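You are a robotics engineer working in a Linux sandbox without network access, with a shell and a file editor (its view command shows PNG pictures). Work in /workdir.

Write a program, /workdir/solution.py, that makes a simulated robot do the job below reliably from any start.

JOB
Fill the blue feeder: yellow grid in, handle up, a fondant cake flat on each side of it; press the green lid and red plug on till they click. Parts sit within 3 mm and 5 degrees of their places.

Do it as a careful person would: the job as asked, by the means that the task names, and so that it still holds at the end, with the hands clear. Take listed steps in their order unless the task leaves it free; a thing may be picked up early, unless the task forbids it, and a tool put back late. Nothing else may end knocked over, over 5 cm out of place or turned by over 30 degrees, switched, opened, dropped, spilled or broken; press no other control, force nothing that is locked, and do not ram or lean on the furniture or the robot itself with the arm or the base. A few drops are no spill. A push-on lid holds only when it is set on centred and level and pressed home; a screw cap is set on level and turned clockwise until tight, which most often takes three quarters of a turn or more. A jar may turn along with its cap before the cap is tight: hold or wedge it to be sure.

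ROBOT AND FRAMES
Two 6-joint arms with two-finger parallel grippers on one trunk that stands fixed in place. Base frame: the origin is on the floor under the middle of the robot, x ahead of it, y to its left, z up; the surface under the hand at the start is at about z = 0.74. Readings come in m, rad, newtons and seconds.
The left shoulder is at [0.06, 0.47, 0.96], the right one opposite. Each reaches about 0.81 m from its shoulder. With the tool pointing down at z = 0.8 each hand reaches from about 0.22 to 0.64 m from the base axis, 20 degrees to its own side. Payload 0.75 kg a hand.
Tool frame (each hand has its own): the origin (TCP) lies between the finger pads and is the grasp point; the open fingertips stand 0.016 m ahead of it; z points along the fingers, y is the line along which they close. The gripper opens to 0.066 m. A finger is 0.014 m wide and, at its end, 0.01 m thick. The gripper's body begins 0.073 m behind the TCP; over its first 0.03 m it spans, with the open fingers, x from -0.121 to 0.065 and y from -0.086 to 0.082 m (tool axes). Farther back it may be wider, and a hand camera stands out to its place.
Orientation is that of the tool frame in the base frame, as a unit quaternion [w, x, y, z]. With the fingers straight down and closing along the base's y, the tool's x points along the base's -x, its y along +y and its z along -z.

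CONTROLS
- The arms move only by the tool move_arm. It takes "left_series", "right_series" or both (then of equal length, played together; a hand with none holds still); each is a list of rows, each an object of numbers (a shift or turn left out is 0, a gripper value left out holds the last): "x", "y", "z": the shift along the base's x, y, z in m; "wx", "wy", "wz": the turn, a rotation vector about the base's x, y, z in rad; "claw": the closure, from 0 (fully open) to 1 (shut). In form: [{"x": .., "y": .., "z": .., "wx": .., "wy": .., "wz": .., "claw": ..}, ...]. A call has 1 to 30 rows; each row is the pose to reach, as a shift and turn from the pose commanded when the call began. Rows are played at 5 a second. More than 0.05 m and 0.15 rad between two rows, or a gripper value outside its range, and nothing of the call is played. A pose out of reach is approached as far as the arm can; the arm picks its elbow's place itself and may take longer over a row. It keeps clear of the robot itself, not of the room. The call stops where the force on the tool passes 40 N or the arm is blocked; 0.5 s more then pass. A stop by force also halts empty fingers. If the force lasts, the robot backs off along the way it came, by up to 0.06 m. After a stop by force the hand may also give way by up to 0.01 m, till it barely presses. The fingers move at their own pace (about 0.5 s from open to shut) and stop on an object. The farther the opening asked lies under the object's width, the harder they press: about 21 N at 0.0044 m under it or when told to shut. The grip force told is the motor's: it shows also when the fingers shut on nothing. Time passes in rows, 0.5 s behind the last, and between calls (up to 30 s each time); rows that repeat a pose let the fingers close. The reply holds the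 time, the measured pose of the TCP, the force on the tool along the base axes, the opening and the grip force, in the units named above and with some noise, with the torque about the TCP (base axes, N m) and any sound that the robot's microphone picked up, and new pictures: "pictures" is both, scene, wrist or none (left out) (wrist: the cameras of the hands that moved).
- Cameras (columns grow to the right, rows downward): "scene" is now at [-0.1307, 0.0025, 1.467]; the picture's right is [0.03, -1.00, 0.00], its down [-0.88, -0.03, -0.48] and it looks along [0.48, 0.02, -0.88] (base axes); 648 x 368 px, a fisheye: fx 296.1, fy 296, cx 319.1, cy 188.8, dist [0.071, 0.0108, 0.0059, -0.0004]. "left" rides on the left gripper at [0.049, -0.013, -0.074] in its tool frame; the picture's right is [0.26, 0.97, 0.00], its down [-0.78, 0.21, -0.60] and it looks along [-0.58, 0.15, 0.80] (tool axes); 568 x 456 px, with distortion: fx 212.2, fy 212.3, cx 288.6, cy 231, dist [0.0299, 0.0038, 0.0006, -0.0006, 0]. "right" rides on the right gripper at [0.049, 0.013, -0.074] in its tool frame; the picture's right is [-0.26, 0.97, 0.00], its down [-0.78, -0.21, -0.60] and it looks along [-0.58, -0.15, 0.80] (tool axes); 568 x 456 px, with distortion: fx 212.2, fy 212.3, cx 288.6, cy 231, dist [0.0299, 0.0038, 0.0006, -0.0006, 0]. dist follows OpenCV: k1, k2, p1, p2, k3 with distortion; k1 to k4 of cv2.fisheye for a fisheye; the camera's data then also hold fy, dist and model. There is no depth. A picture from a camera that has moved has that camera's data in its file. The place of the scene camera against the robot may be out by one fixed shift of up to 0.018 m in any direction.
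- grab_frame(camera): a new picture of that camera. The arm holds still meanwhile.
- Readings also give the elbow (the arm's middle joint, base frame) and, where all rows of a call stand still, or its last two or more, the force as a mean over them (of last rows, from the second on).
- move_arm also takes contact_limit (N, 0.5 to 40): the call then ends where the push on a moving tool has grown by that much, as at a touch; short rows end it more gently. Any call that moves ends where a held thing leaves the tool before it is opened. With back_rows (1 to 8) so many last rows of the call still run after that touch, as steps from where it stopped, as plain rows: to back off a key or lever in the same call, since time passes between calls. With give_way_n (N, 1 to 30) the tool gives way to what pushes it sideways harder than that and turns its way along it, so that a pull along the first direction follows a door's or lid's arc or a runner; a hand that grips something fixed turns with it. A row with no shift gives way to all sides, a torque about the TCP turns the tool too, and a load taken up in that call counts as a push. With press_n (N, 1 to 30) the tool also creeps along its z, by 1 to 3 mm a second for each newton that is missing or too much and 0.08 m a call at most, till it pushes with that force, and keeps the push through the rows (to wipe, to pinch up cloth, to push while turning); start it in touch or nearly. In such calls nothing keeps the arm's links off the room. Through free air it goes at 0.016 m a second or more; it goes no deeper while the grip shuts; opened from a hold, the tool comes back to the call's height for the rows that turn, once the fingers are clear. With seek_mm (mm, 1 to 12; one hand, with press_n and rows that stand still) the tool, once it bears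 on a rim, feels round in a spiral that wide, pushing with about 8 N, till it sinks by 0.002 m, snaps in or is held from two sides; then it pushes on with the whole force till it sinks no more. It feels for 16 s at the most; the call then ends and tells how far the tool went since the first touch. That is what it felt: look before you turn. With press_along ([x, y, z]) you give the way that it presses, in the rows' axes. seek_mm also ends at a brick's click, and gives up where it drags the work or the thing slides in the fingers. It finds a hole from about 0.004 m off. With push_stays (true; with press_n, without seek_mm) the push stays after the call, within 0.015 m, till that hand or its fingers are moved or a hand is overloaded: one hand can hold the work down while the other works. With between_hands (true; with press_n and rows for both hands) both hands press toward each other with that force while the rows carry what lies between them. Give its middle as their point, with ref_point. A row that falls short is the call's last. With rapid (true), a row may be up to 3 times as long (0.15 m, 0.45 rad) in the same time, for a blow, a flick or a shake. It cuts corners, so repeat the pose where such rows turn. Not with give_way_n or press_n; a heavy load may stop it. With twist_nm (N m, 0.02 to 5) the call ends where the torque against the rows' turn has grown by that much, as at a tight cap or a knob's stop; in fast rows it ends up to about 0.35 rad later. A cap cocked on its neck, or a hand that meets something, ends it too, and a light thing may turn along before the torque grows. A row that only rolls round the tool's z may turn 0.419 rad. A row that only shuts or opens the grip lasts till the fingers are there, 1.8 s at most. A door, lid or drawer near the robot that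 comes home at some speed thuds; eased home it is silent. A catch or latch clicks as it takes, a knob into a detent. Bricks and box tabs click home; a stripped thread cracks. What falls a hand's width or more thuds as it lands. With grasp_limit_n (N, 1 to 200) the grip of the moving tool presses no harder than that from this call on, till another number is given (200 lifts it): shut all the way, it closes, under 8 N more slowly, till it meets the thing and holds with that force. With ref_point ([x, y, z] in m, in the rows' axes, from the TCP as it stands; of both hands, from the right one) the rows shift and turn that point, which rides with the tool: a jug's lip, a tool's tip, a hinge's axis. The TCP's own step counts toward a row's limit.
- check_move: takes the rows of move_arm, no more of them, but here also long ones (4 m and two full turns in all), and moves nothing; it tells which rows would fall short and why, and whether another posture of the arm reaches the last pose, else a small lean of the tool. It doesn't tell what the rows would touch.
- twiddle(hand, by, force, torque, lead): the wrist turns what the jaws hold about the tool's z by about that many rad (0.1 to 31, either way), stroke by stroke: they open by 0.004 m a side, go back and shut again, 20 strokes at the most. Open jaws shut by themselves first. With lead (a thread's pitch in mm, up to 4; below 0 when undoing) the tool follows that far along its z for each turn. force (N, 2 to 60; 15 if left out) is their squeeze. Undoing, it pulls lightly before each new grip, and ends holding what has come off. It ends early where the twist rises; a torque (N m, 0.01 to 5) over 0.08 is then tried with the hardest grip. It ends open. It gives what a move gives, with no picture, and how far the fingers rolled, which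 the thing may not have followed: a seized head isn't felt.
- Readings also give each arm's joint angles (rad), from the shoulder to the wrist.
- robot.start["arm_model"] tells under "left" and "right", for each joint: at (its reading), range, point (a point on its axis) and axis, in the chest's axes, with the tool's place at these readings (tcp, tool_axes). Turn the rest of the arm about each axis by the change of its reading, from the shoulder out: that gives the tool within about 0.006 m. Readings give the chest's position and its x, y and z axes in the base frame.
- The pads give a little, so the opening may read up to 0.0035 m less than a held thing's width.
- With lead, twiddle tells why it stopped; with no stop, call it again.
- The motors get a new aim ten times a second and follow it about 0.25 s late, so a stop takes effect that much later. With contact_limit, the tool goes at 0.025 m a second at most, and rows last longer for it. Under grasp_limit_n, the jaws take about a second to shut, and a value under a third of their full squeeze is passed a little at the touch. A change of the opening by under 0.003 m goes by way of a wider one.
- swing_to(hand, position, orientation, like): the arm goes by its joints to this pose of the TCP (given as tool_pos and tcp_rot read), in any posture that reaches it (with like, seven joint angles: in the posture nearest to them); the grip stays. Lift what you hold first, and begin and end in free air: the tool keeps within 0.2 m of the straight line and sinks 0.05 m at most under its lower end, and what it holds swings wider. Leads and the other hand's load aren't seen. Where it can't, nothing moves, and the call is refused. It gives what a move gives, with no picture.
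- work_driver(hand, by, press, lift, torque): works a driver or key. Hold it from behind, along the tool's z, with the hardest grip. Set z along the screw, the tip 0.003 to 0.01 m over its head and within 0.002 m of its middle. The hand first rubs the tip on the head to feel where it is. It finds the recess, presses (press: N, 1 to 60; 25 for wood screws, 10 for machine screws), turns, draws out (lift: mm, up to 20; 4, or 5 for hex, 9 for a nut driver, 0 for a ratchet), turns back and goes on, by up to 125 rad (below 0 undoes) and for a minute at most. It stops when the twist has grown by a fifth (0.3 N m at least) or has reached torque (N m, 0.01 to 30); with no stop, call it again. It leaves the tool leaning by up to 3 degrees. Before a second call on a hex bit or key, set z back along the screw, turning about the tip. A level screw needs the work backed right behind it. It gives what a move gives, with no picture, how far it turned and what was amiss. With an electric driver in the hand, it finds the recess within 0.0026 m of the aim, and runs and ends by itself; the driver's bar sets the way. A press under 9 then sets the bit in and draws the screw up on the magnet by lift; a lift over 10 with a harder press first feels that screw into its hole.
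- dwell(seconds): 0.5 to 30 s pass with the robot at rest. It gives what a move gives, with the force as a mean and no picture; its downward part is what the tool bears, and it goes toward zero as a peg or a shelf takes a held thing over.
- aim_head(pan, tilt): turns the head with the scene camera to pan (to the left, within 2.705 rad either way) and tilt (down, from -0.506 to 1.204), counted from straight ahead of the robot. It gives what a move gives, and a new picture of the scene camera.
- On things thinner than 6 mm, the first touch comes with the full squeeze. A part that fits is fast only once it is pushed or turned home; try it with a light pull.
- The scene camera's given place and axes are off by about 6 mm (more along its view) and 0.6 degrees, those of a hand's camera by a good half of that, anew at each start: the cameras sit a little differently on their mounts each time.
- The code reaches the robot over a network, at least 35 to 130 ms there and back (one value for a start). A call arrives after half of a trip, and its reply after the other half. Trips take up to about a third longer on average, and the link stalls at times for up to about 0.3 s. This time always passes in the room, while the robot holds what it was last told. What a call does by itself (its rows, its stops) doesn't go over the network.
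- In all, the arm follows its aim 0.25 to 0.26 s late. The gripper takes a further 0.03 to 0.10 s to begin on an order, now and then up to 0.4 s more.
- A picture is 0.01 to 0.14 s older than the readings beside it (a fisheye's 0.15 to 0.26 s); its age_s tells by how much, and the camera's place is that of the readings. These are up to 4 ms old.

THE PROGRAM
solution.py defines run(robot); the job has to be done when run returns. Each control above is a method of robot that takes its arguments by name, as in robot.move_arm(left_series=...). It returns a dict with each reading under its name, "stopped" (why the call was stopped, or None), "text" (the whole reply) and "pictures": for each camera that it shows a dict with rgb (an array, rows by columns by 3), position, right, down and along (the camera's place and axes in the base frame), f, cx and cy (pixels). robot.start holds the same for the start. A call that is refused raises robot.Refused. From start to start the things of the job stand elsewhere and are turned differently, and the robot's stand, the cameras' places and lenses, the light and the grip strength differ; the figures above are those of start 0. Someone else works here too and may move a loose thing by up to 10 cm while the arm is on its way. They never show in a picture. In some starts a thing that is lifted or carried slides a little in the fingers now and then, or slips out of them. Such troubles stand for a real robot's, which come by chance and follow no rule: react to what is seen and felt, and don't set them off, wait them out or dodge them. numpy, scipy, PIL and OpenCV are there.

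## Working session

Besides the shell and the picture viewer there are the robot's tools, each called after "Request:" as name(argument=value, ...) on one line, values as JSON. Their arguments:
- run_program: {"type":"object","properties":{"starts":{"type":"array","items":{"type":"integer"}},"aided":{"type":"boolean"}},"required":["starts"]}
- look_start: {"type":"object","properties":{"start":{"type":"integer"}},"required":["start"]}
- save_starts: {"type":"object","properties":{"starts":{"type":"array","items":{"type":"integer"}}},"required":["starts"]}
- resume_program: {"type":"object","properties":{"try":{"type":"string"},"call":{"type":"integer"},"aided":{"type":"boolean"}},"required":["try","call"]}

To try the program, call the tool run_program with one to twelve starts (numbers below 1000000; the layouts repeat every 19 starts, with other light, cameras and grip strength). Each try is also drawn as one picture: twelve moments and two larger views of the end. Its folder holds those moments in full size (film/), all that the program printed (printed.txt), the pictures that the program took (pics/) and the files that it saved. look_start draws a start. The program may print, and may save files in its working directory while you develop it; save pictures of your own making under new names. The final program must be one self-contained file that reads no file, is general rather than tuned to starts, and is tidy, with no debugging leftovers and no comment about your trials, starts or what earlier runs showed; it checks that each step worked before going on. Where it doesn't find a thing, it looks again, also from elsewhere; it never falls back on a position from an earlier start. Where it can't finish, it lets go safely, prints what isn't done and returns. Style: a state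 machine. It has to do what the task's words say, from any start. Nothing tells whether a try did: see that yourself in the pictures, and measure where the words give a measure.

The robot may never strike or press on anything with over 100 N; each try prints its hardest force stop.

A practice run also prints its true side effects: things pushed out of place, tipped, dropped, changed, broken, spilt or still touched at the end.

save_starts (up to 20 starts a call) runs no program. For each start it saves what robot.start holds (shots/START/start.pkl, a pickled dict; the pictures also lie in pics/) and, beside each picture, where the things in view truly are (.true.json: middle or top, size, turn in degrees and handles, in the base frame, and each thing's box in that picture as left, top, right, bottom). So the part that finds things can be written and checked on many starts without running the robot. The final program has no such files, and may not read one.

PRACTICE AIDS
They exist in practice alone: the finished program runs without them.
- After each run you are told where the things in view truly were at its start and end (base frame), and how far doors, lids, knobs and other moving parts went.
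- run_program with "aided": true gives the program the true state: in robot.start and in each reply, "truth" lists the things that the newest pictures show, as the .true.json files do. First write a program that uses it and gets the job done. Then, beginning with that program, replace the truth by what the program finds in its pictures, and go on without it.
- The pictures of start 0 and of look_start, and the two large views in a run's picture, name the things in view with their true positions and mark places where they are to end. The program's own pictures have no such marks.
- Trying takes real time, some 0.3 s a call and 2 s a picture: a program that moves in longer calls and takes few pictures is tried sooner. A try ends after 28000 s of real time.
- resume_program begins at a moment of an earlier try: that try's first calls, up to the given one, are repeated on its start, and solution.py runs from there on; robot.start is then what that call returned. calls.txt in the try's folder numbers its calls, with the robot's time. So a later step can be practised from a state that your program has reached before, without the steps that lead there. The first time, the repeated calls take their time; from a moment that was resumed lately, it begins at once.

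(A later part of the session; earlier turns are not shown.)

```bash
cd /workdir; cat dev/p8_rig.py dev/p9_job.py
```

```text
# ------------------------------------------------------------------ moving and looking

class Trouble(Exception):
    """Something that makes the present try at a step pointless."""


class Rig:
    """Moves the arms by their joints, making up for friction, and keeps the belief up to date."""

    ROW = np.array([0.025, 0.09])  # the longest shift and turn of a row
    # A hop: how far the command is lifted (mm), and how far the joints that a lift hardly turns are swung.
    HOP = ((20, 0), (40, 0), (40, 0.5), (40, 1), (35, 0.8), (30, 0.6), (25, 0.4), (20, 0.3), (15, 0.2), (10, 0.1),
           (5, 0), (0, 0))
    SWING = np.array([12, 0, 0, 16, 0, 16]) * 1e-3

    def __init__(self, robot):
        self.robot = robot
        self.arms = {side: Arm(side, robot.start) for side in SIDES}
        self.belief = Belief(self.arms)
        self.planner = Planner(self.belief)
        self.whites, self.views, self.calibrated = {}, {}, set()
        self.clicks = 0
        self._take(robot.start)
        self.belief.set_scene_camera(self.views['scene'].read_pose)
        self.calibrate()

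    def _take(self, reply):
        for side, arm in self.arms.items():
            before = arm.joints
            arm.read(reply)
            self.belief.arm_moved(side, arm.joints - before)
        self.views = {camera: View(picture, self.whites.get(camera))
                      for camera, picture in (reply.get('pictures') or {}).items()}
        self.whites.update({camera: view.white for camera, view in self.views.items()})
        self.clicks += bool(re.search('heard:.*(snap|click)', reply['text']))
        return reply

    def calibrate(self):
        """Finds where the hand cameras sit, if that isn't known yet and the newest pictures show it."""
        for side in set(SIDES) & set(self.views) - self.calibrated:
            mount = calibrate_mount(self.views[side], side, self.arms[side].opening)
            trace('mount', side, mount is not None)  #dev
            if mount is not None:
                self.belief.set_mount(side, mount)
                self.calibrated.add(side)

    def aim_head(self, pan, tilt):
        self._take(self.robot.aim_head(pan=pan, tilt=tilt))
        self.belief.set_scene_camera(self.views['scene'].read_pose)

    # -- moving

    def _command(self, side, aims):
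        """Commands these joints, one row each."""
        arm = self.arms[side]
        origin = arm.forward(arm.joints + arm.play)
        for first in range(0, len(aims), 30):
            tools = [arm.forward(aim) for aim in aims[first:first + 30]]
            rows = [dict(zip(('x', 'y', 'z', 'wx', 'wy', 'wz'), map(float, difference(tool, origin))))
                    for tool in tools]
            stopped = self._take(self.robot.move_arm(**{side + '_series': rows}))['stopped']
            origin = tools[-1]
            arm.play = aims[first:first + 30][-1] - arm.joints
            if stopped or np.linalg.norm(origin[:3, 3] - arm.forward(arm.joints)[:3, 3]) > 0.045:
                arm.play, arm.leads = np.zeros(6), []
                raise Trouble(stopped or f'the {side} arm fell short')

    def follow(self, side, path, pace=1.0):
        """Takes the arm through these readings of its joints, to within a few millimetres."""
        arm = self.arms[side]
        joints, play, aims = arm.joints, arm.play, []
        for goal in path:
            change = goal - joints
            lead = np.where(np.abs(change) > 1e-3, np.sign(change) * PLAY, play)
            step = difference(arm.forward(goal + lead), arm.forward(joints + play))
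            count = np.ceil(max(*np.linalg.norm(step.reshape(2, 3), axis=1) / self.ROW / pace,
                                np.abs(change).max() / 0.12, 1))
            aims += list(np.linspace(joints + play, goal + lead, int(count) + 1)[1:])
            joints, play = goal, lead
        last = aims[-2] if len(aims) > 1 else arm.joints + arm.play
        self._command(side, aims[:-1] + [0.25 * last + 0.75 * aims[-1], aims[-1]])
        arm.play, arm.leads = play, []

    def joints_for(self, side, hand):
        joints = self.belief.joints_for(side, hand)
        if joints is None:
            raise Trouble(f'a pose is out of reach of the {side} hand')
        return joints

    def glide(self, side, hand):
        """Takes the hand to a pose along a straight line."""
        start = self.belief.place(side)
        step = difference(hand, start)
        parts = np.linspace(0, 1, 2 + int(np.linalg.norm(step[:3]) / 0.02))[1:]
        self.follow(side, [self.joints_for(side, nudged(start, step * part)) for part in parts], 0.5)

    def rise(self, side, height):
        """Lifts the hand: straight up if the arm reaches there, else by the shoulder."""
        above = raised(self.belief.place(side), height)
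        if self.belief.joints_for(side, above) is None:
            self.follow(side, [self.arms[side].joints - np.eye(6)[1] * height / 0.6], 0.5)
        else:
            self.glide(side, above)

    def settle(self, side, hand, tolerance):
        """Hops down onto a pose, again and again, till friction leaves the hand near enough to it."""
        arm, goal = self.arms[side], self.joints_for(side, hand)
        if misfit(difference(self.belief.place(side), hand)) > 7 * MM:
            self.glide(side, raised(hand, 8 * MM))
        descent = (self.joints_for(side, raised(hand, -10 * MM)) - goal) / 10
        misses = []  #dev
        for _ in range(10):
            lead = np.mean(arm.leads[-4:], 0) if arm.leads else np.clip(descent * 2000, -1, 1) * PLAY
            self._command(side, [goal + lead - descent * lift + self.SWING * swing for lift, swing in self.HOP])
            arm.leads.append(arm.play)
            misses.append(round(misfit(difference(self.belief.place(side), hand)) / MM, 1))  #dev
            if misfit(difference(self.belief.place(side), hand)) < tolerance:
                break
        trace('   hops', *misses, show(difference(self.belief.place(side), hand)))  #dev

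    def sink(self, side, depth):
        """Goes on straight down after a hop, which keeps the hand true to its line."""
        hand, play = self.belief.place(side), self.arms[side].play
        if depth > 0.5 * MM:
            depths = np.linspace(0, depth, 1 + int(np.ceil(depth / (4 * MM))))[1:]
            self._command(side, [self.joints_for(side, raised(hand, -down)) + play for down in depths])

    def travel(self, side, goal):
        """Goes round the parts and the other arm to a posture; an empty other hand makes way if it must."""
        path = self.planner.route(side, goal)
        if path is None and not self.belief.held_by(other(side)):
            self.park(other(side))
            path = self.planner.route(side, goal)
        if path is None:
            raise Trouble('the arms are in each other\'s way')
        self.follow(side, path)

    def park(self, side):
        sign = 1 if side == 'left' else -1
        goal = self.joints_for(side, pose((0.36, 0.55 * sign, 0.98), hand_rotation(-sign * 30 * DEG, 0)))
        if np.abs(goal - self.arms[side].joints).max() > 0.15:
            path = self.planner.route(side, goal)
            if path is None:
                raise Trouble('the arms are in each other\'s way')
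            self.follow(side, path)

    def set_opening(self, side, opening):
        if abs(opening - self.arms[side].opening) > 1 * MM:
            self._take(self.robot.move_arm(**{side + '_series': [{'claw': float(np.clip(1 - opening / OPEN, 0, 1))}]}))

    def press(self, side, force):
        """Pushes straight down with that force for three seconds."""
        reply = self.robot.move_arm(**{side + '_series': [{'z': 0.0}] * 15}, press_n=force, press_along=[0, 0, -1])
        trace('   press', force, reply[side + '_contact_force'], reply[side + '_tool_pos'], reply['stopped'])  #dev
        self._take(reply)
        self.arms[side].play, self.arms[side].leads = np.zeros(6), []

    # -- looking

    def snap(self, cameras):
        """Takes new pictures with these cameras, the arms at rest."""
        hands = [camera for camera in cameras if camera in SIDES]
        which = 'wrist' if 'scene' not in cameras else 'both' if hands else 'scene'
        rows = {side + '_series': [{'z': 0.0}] for side in hands or SIDES[:1]}
        self._take(self.robot.move_arm(**rows, pictures=which))
        self.belief.loosen('scene', variances(0.1, 0.01))

    def look(self, cameras, *names):
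        """Brings the parts up to date from new pictures. Returns those that no camera saw."""
        self.snap(cameras)
        unseen = list(names)
        for thorough in (False, True):
            for camera, name in itertools.product(cameras, list(unseen)):
                sighting = self.belief.sight(camera, self.views[camera], name, thorough)
                if sighting:
                    self.belief.fuse(camera, name, sighting)
                    unseen = [rest for rest in unseen if rest != name]
                note(camera + '!' * thorough, name, sighting or self.belief.last, self.belief.surprise if sighting else -1)  #dev
        overlay(self, cameras, names)  #dev
        return unseen

# ------------------------------------------------------------------ the job

HEAD_AIMS = ((0.05, 0.95), (0.5, 0.85), (-0.4, 0.85))
RIM, HANDLE_TOP = 54 * MM, 48 * MM
PRESSES = {LID: (19, 24, 30), PLUG: (8, 14, 22)}
TRIES_PER_STEP, TRIES_PER_GRIP = 10, 4


class Job:
    """The state machine. Each state is a method that returns the next state, or None at the end."""

    def __init__(self, robot):
        self.rig, self.refusal = Rig(robot), robot.Refused
        self.belief, self.planner = self.rig.belief, self.rig.planner
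        self.todo, self.seats = list(STEPS), {}
        self.step = self.plan = self.origin = None
        self.holding, self.eyes = False, []
        self.setbacks = self.setbacks_in_grip = self.clicks_before = 0

    def run(self):
        state = self.survey
        while state:
            trace('==', state.__name__, self.step.part if self.step else '')  #dev
            try:
                state = state()
            except (Trouble, self.refusal) as trouble:
                print(f'{state.__name__}: {trouble}')
                trace('TROUBLE', trouble)  #dev
                self.setbacks += 1
                self.setbacks_in_grip += 1
                state = self.recover if self.setbacks < TRIES_PER_STEP else self.give_up

    # -- where things are and should be

    @property
    def side(self):
        return self.plan.side

    def free_seats(self, step):
        return [seat for seat in step.seats
                if not any(np.allclose(seat[:3, 3], taken[:3, 3]) for taken in self.seats.values())]

    def grip_pose(self, height=0.0):
        return raised(self.belief.place(self.step.part) @ self.plan.grip, height)

    def seat_pose(self, height=0.0):
        """The pose of the hand at which the held part is that far above its seat."""
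        seat = self.belief.place(self.step.host) @ self.plan.seat
        return raised(seat, height) @ inverse(self.belief.values[self.step.part])

    def offset(self, height=0.0):
        """The shift and turn of the part from that far above its seat, in its host's axes."""
        in_host = inverse(self.belief.place(self.step.host)) @ self.belief.place(self.step.part)
        offset = difference(in_host, raised(self.plan.seat, height))
        offset[5] *= not self.step.round
        return offset

    def fingertips_at(self, level):
        """The held part's height above its seat when the fingertips are at that level in its host."""
        hand = self.plan.seat @ inverse(self.belief.values[self.step.part])
        return level - apply(hand, np.array([(-7, 0, 6), (7, 0, 6)]) * MM)[:, 2].min()

    def grip_holds(self):
        opening, width = self.rig.arms[self.side].opening, self.step.grip_width
        return max(1.0 * MM, width - 4.5 * MM) < opening < width + 3 * MM

    # -- looking

    def watch(self, cameras, *names):
        """Looks at parts that have to be in sight for the step to go on."""
        if self.holding and not self.grip_holds():
            raise Trouble(f'the {self.step.part} has left the fingers')
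        unseen = self.rig.look(cameras, *names)
        for name in unseen:
            if self.belief.parents[name] not in SIDES:
                self.belief.lose(name)
        if unseen:
            raise Trouble(f'the {unseen[0]} isn\'t where it was')

    def watch_seat(self):
        self.watch(self.eyes, self.step.part, self.step.host)
        trace('   offset', show(self.offset()), 'in hand', show(difference(self.belief.values[self.step.part], inverse(self.plan.grip))))  #dev

    def lookouts(self):
        """Takes pictures from ever more places, and yields the cameras that took them."""
        rig = self.rig
        rig.snap([*SIDES, 'scene'])
        yield from (*SIDES, 'scene')
        free = [side for side in SIDES if not self.belief.held_by(side)]
        for side in sorted(SIDES, key=free.__contains__, reverse=True):
            rig.park(side)
        for aim in (*HEAD_AIMS, HEAD_AIMS[0]):
            rig.aim_head(*aim)
            yield 'scene'
        for side in free:
            sign = 1 if side == 'left' else -1
            for x, y in ((0.3, 0.4), (0.5, 0.4), (0.48, 0.15), (0.3, 0.15)):
                heading = np.arctan2(y - 0.47, x) * sign
                rig.travel(side, rig.joints_for(side, pose((x, y * sign, 0.9), hand_rotation(heading, 0))))
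                rig.snap([side])
                yield side
            rig.park(side)

    def find(self, *names):
        """Searches for those of the parts whose places aren't known."""
        missing, cameras = [name for name in names if name not in self.belief.known()], self.lookouts()
        while missing:
            camera = next(cameras, None)
            if camera is None:
                raise Trouble(f'the {missing[0]} is nowhere to be seen')
            missing = [name for name in missing if not self.belief.search(camera, self.rig.views[camera], name)]
            trace('   searched', camera, 'missing', missing)  #dev

    def post_observer(self):
        """Sets the free hand where its camera sees the part go into its seat."""
        rig, side, observer = self.rig, self.side, other(self.side)
        self.eyes = [side, 'scene']
        if self.step.part == PLUG:
            return rig.park(observer)
        postures = [rig.joints_for(side, self.seat_pose(height)) for height in (0, self.step.entry + 0.03)]
        holder = np.vstack([self.planner.balls(side, joints) for joints in (*postures, rig.arms[side].joints)])
        target = raised(self.belief.place(self.step.host) @ self.plan.seat, self.step.entry)
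        viewpoint = self.planner.viewpoint(observer, target, holder)
        path = None if viewpoint is None else self.planner.route(observer, viewpoint)
        if path is None:
            return rig.park(observer)
        rig.set_opening(observer, OPEN)
        if np.abs(viewpoint - rig.arms[observer].joints).max() > 0.03:
            rig.follow(observer, path)
        self.eyes.insert(1, observer)

    def line_up(self, height, tolerance):
        """Brings the held part right above its seat."""
        for _ in range(5):
            self.rig.settle(self.side, self.seat_pose(height), tolerance)
            self.watch_seat()
            if misfit(self.offset(height)) < 1.2 * tolerance:
                return
        if misfit(self.offset(height)) > 2 * tolerance:
            raise Trouble(f'the {self.step.part} won\'t line up with its place')

    def sink_to(self, height):
        self.rig.sink(self.side, self.offset(height)[2])

    def touched(self):
        """Allows for the part and its host having shifted each other."""
        self.belief.loosen(self.belief.root(self.step.host), variances((1.5, 1.5, 0), (0, 0, 1)))
        self.belief.loosen(self.step.part, variances(0.5, 1))

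    # -- states

    def survey(self):
        """Takes the hands out of the head camera's sight and finds the parts."""
        for side in SIDES:
            self.rig.park(side)
        if self.rig.calibrated != set(SIDES):
            self.rig.snap(SIDES)
            self.rig.calibrate()
        self.rig.aim_head(*HEAD_AIMS[0])
        for name in SHAPES:
            self.belief.search('scene', self.rig.views['scene'], name)
        trace('known', self.belief.known())  #dev
        return self.choose

    def choose(self):
        """Picks the next step, and the hand, grip and seat for it. The cakes go in either order."""
        if not self.todo:
            return self.finish
        steps = [step for step in self.todo if step.seats is self.todo[0].seats]
        self.find(steps[0].host, *(step.part for step in steps))
        ways = [[(self.planner.plan(step, [seat]), step) for step, seat in zip(steps, seats)]
                for seats in itertools.permutations(self.free_seats(steps[0]))]
        way = min(ways, key=lambda way: sum(min(plan.cost, 1e3) for plan, _ in way))
        plan, step = min(way, key=lambda entry: entry[0].cost)
        if plan.side is None:
            raise Trouble(f'no hand can take the {step.part} to its place')
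        self.plan, self.step = plan, step
        trace('plan', self.step.part, self.side, round(self.plan.cost, 1), 'tilt', round(-np.arcsin(self.plan.grip[2, 0]) / DEG))  #dev
        return self.approach

    def approach(self):
        """Goes above the part and makes sure that it is still there."""
        rig, side, planned = self.rig, self.side, self.grip_pose()
        rig.set_opening(side, self.step.grip_width + 0.02)
        rig.travel(side, rig.joints_for(side, self.grip_pose(0.06)))
        self.watch([side], self.step.part)
        return self.choose if misfit(difference(self.grip_pose(), planned)) > 0.025 else self.reach

    def reach(self):
        """Brings the open fingers down on either side of the part."""
        rig, side, part = self.rig, self.side, self.step.part
        hover = SHAPES[part].height - self.step.grip_height + 13 * MM
        for _ in range(4):
            rig.settle(side, self.grip_pose(hover), 2 * MM)
            self.watch([side], part)
            if misfit(difference(self.belief.place(side), self.grip_pose(hover))) < 2.5 * MM:
                rig.sink(side, self.belief.place(side)[2, 3] - self.grip_pose()[2, 3])
                self.watch([side], part)
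                miss = difference(self.belief.place(side), self.grip_pose())
                trace('   grip error', show(miss))  #dev
                if misfit(miss) < 3 * MM and abs(miss[2]) < 2.5 * MM:
                    return self.grasp
                rig.rise(side, hover)
        raise Trouble(f'the fingers won\'t come to the {part}')

    def grasp(self):
        """Shuts the fingers, which centre the part between them, and lifts it."""
        rig, side, part = self.rig, self.side, self.step.part
        self.origin, planned = self.belief.place(part), inverse(self.plan.grip)
        rig.set_opening(side, 0)
        trace('   width', rig.arms[side].opening)  #dev
        if not self.grip_holds():
            raise Trouble(f'the fingers missed the {part}')
        shift = difference(inverse(self.belief.place(side)) @ self.origin, planned) * [1, 0, 1, 0, 1, 0]
        spread = variances((1.5, 0.5, 1.5), (1, 2, 2.5 if part == LID else 0.7))
        self.belief.put(part, self.belief.place(side) @ nudged(planned, shift), side, spread)
        self.holding, self.setbacks_in_grip = True, 0
        rig.rise(side, 0.03)
        self.watch([side], part)
        trace('   in hand', show(difference(self.belief.values[part], planned)))  #dev
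        return self.carry

    def carry(self):
        """Takes the part above its seat, with the other hand looking on."""
        rig, side, step = self.rig, self.side, self.step
        self.find(step.host)
        grip = inverse(self.belief.values[step.part])
        seats = [seat for seat in step.seats if np.allclose(seat[:3, 3], self.plan.seat[:3, 3])]
        cost, seat = self.planner.best_seat(step, side, grip, seats, self.planner.obstacles())
        if np.isfinite(cost):
            self.plan = self.plan._replace(seat=seat)
        elif self.setbacks_in_grip:
            return self.set_down
        self.post_observer()
        self.watch(self.eyes, step.host)
        before = rig.arms[other(side)].joints
        rig.travel(side, rig.joints_for(side, self.seat_pose(step.entry + 0.03)))
        if np.abs(rig.arms[other(side)].joints - before).max() > 0.1:
            self.post_observer()
        self.belief.loosen(step.part, variances(0.3, (0.3, 1.5, 0.3)))
        self.watch_seat()
        return self.carry if np.hypot(*self.offset()[:2]) > 0.025 else self.align

    def align(self):
        self.clicks_before = self.rig.clicks
        self.line_up(self.step.entry + 5 * MM, (2.0 if self.step.part in CAKES else 0.7) * MM)
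        return self.lower_cake if self.step.part in CAKES else self.lower

    def lower(self):
        """Lowers the part past the rim and, unless it has caught there, all the way."""
        step = self.step
        for height in sorted({max(step.entry - 10 * MM, -2 * MM), -2 * MM}, reverse=True):
            self.sink_to(height)
            self.touched()
            self.watch_seat()
            offset = self.offset(max(height, 0))
            if offset[2] > 5.5 * MM or np.hypot(*offset[:2]) > 3 * MM or np.hypot(*offset[3:5]) > 3.5 * DEG:
                raise Trouble(f'the {step.part} has caught on the {step.host}')
        return self.press if step.part in PRESSES else self.release

    def lower_cake(self):
        """The fingers don't fit in beside the grid's handle, so a cake is lowered till they almost touch it."""
        hover, lowest = (self.fingertips_at(level) for level in (RIM + 4 * MM, HANDLE_TOP + 1 * MM))
        self.sink_to(hover)
        for _ in range(3):
            self.line_up(hover, 0.8 * MM)
            self.sink_to(lowest)
            self.watch_seat()
            if misfit(self.offset(lowest)) < 1.3 * MM:
                return self.release
            self.rig.rise(self.side, hover - lowest + 4 * MM)
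        raise Trouble(f'the {self.step.part} won\'t come down on its place')

    def press(self):
        """Presses ever harder till the part clicks."""
        for force in PRESSES[self.step.part]:
            if self.rig.clicks == self.clicks_before:
                self.rig.press(self.side, force)
                self.touched()
        if self.rig.clicks == self.clicks_before:
            raise Trouble(f'the {self.step.part} didn\'t click')
        return self.release

    def release(self):
        rig, side, step = self.rig, self.side, self.step
        rest = self.belief.place(step.host) @ nudged(self.plan.seat, self.offset() * [1, 1, 0, 0, 0, 1] * (step.part in CAKES))
        rig.set_opening(side, step.grip_width + (3 if step.part in CAKES else 20) * MM)
        self.holding = False
        self.belief.put(step.part, rest, step.host, variances((1.5, 1.5, 1), (1, 1, 2)))
        self.belief.loosen(self.belief.root(step.host), variances((3, 3, 0), (0, 0, 2)))
        rig.rise(side, 0.07)
        return self.check

    def check(self):
        """Measures how the part has come to rest."""
        step = self.step
        self.watch(self.eyes, step.host, step.part)
        offset = self.offset()
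        trace('FINAL offset', step.part, show(offset))  #dev
        self.seats[step.part] = self.plan.seat
        self.todo.remove(step)
        self.setbacks = 0
        return self.choose

    def recover(self):
        """Gets the hand clear after a setback, and goes on from whatever it still holds."""
        if self.plan is None:
            return self.choose
        rig, side, part = self.rig, self.side, self.step.part
        if self.holding and not self.grip_holds():
            self.holding = False
            self.belief.put(part, self.belief.place(part), None, variances(20, 20))
            self.belief.lose(part)
        if not self.holding and rig.arms[side].opening < self.step.grip_width + 2 * MM:
            rig.set_opening(side, self.step.grip_width + 0.012)
        underside = self.belief.place(part if self.holding else side)[2, 3]
        if underside < TABLE + 0.09:
            rig.rise(side, TABLE + 0.1 - underside)
        if not self.holding:
            return self.choose
        self.belief.cov += self.belief.leeway(part)
        self.watch([side], part)
        return self.carry if self.setbacks_in_grip < TRIES_PER_GRIP else self.set_down

    def set_down(self):
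        """Puts the held part back where it came from."""
        rig, side, part = self.rig, self.side, self.step.part
        hand = self.origin @ inverse(self.belief.values[part])
        rig.travel(side, rig.joints_for(side, raised(hand, 0.04)))
        rig.settle(side, raised(hand, 8 * MM), 2 * MM)
        rig.sink(side, self.belief.place(side)[2, 3] - hand[2, 3] + 3 * MM)
        rig.set_opening(side, self.step.grip_width + 0.02)
        self.holding = False
        self.belief.put(part, self.origin, None, variances((4, 4, 0.1), (0.1, 0.1, 4)))
        rig.rise(side, 0.06)
        return self.choose

    def give_up(self):
        """Lets go safely and tells what is left undone."""
        try:
            if self.holding and self.grip_holds():
                self.set_down()
            self.finish()
        except (Trouble, self.refusal) as trouble:
            print(f'give_up: {trouble}')
        print('Not done:', ', '.join(step.part for step in self.todo))

    def finish(self):
        for side in sorted(SIDES, key=lambda side: self.plan is not None and side != self.side):
            self.rig.park(side)


def run(robot):
    Job(robot).run()
```

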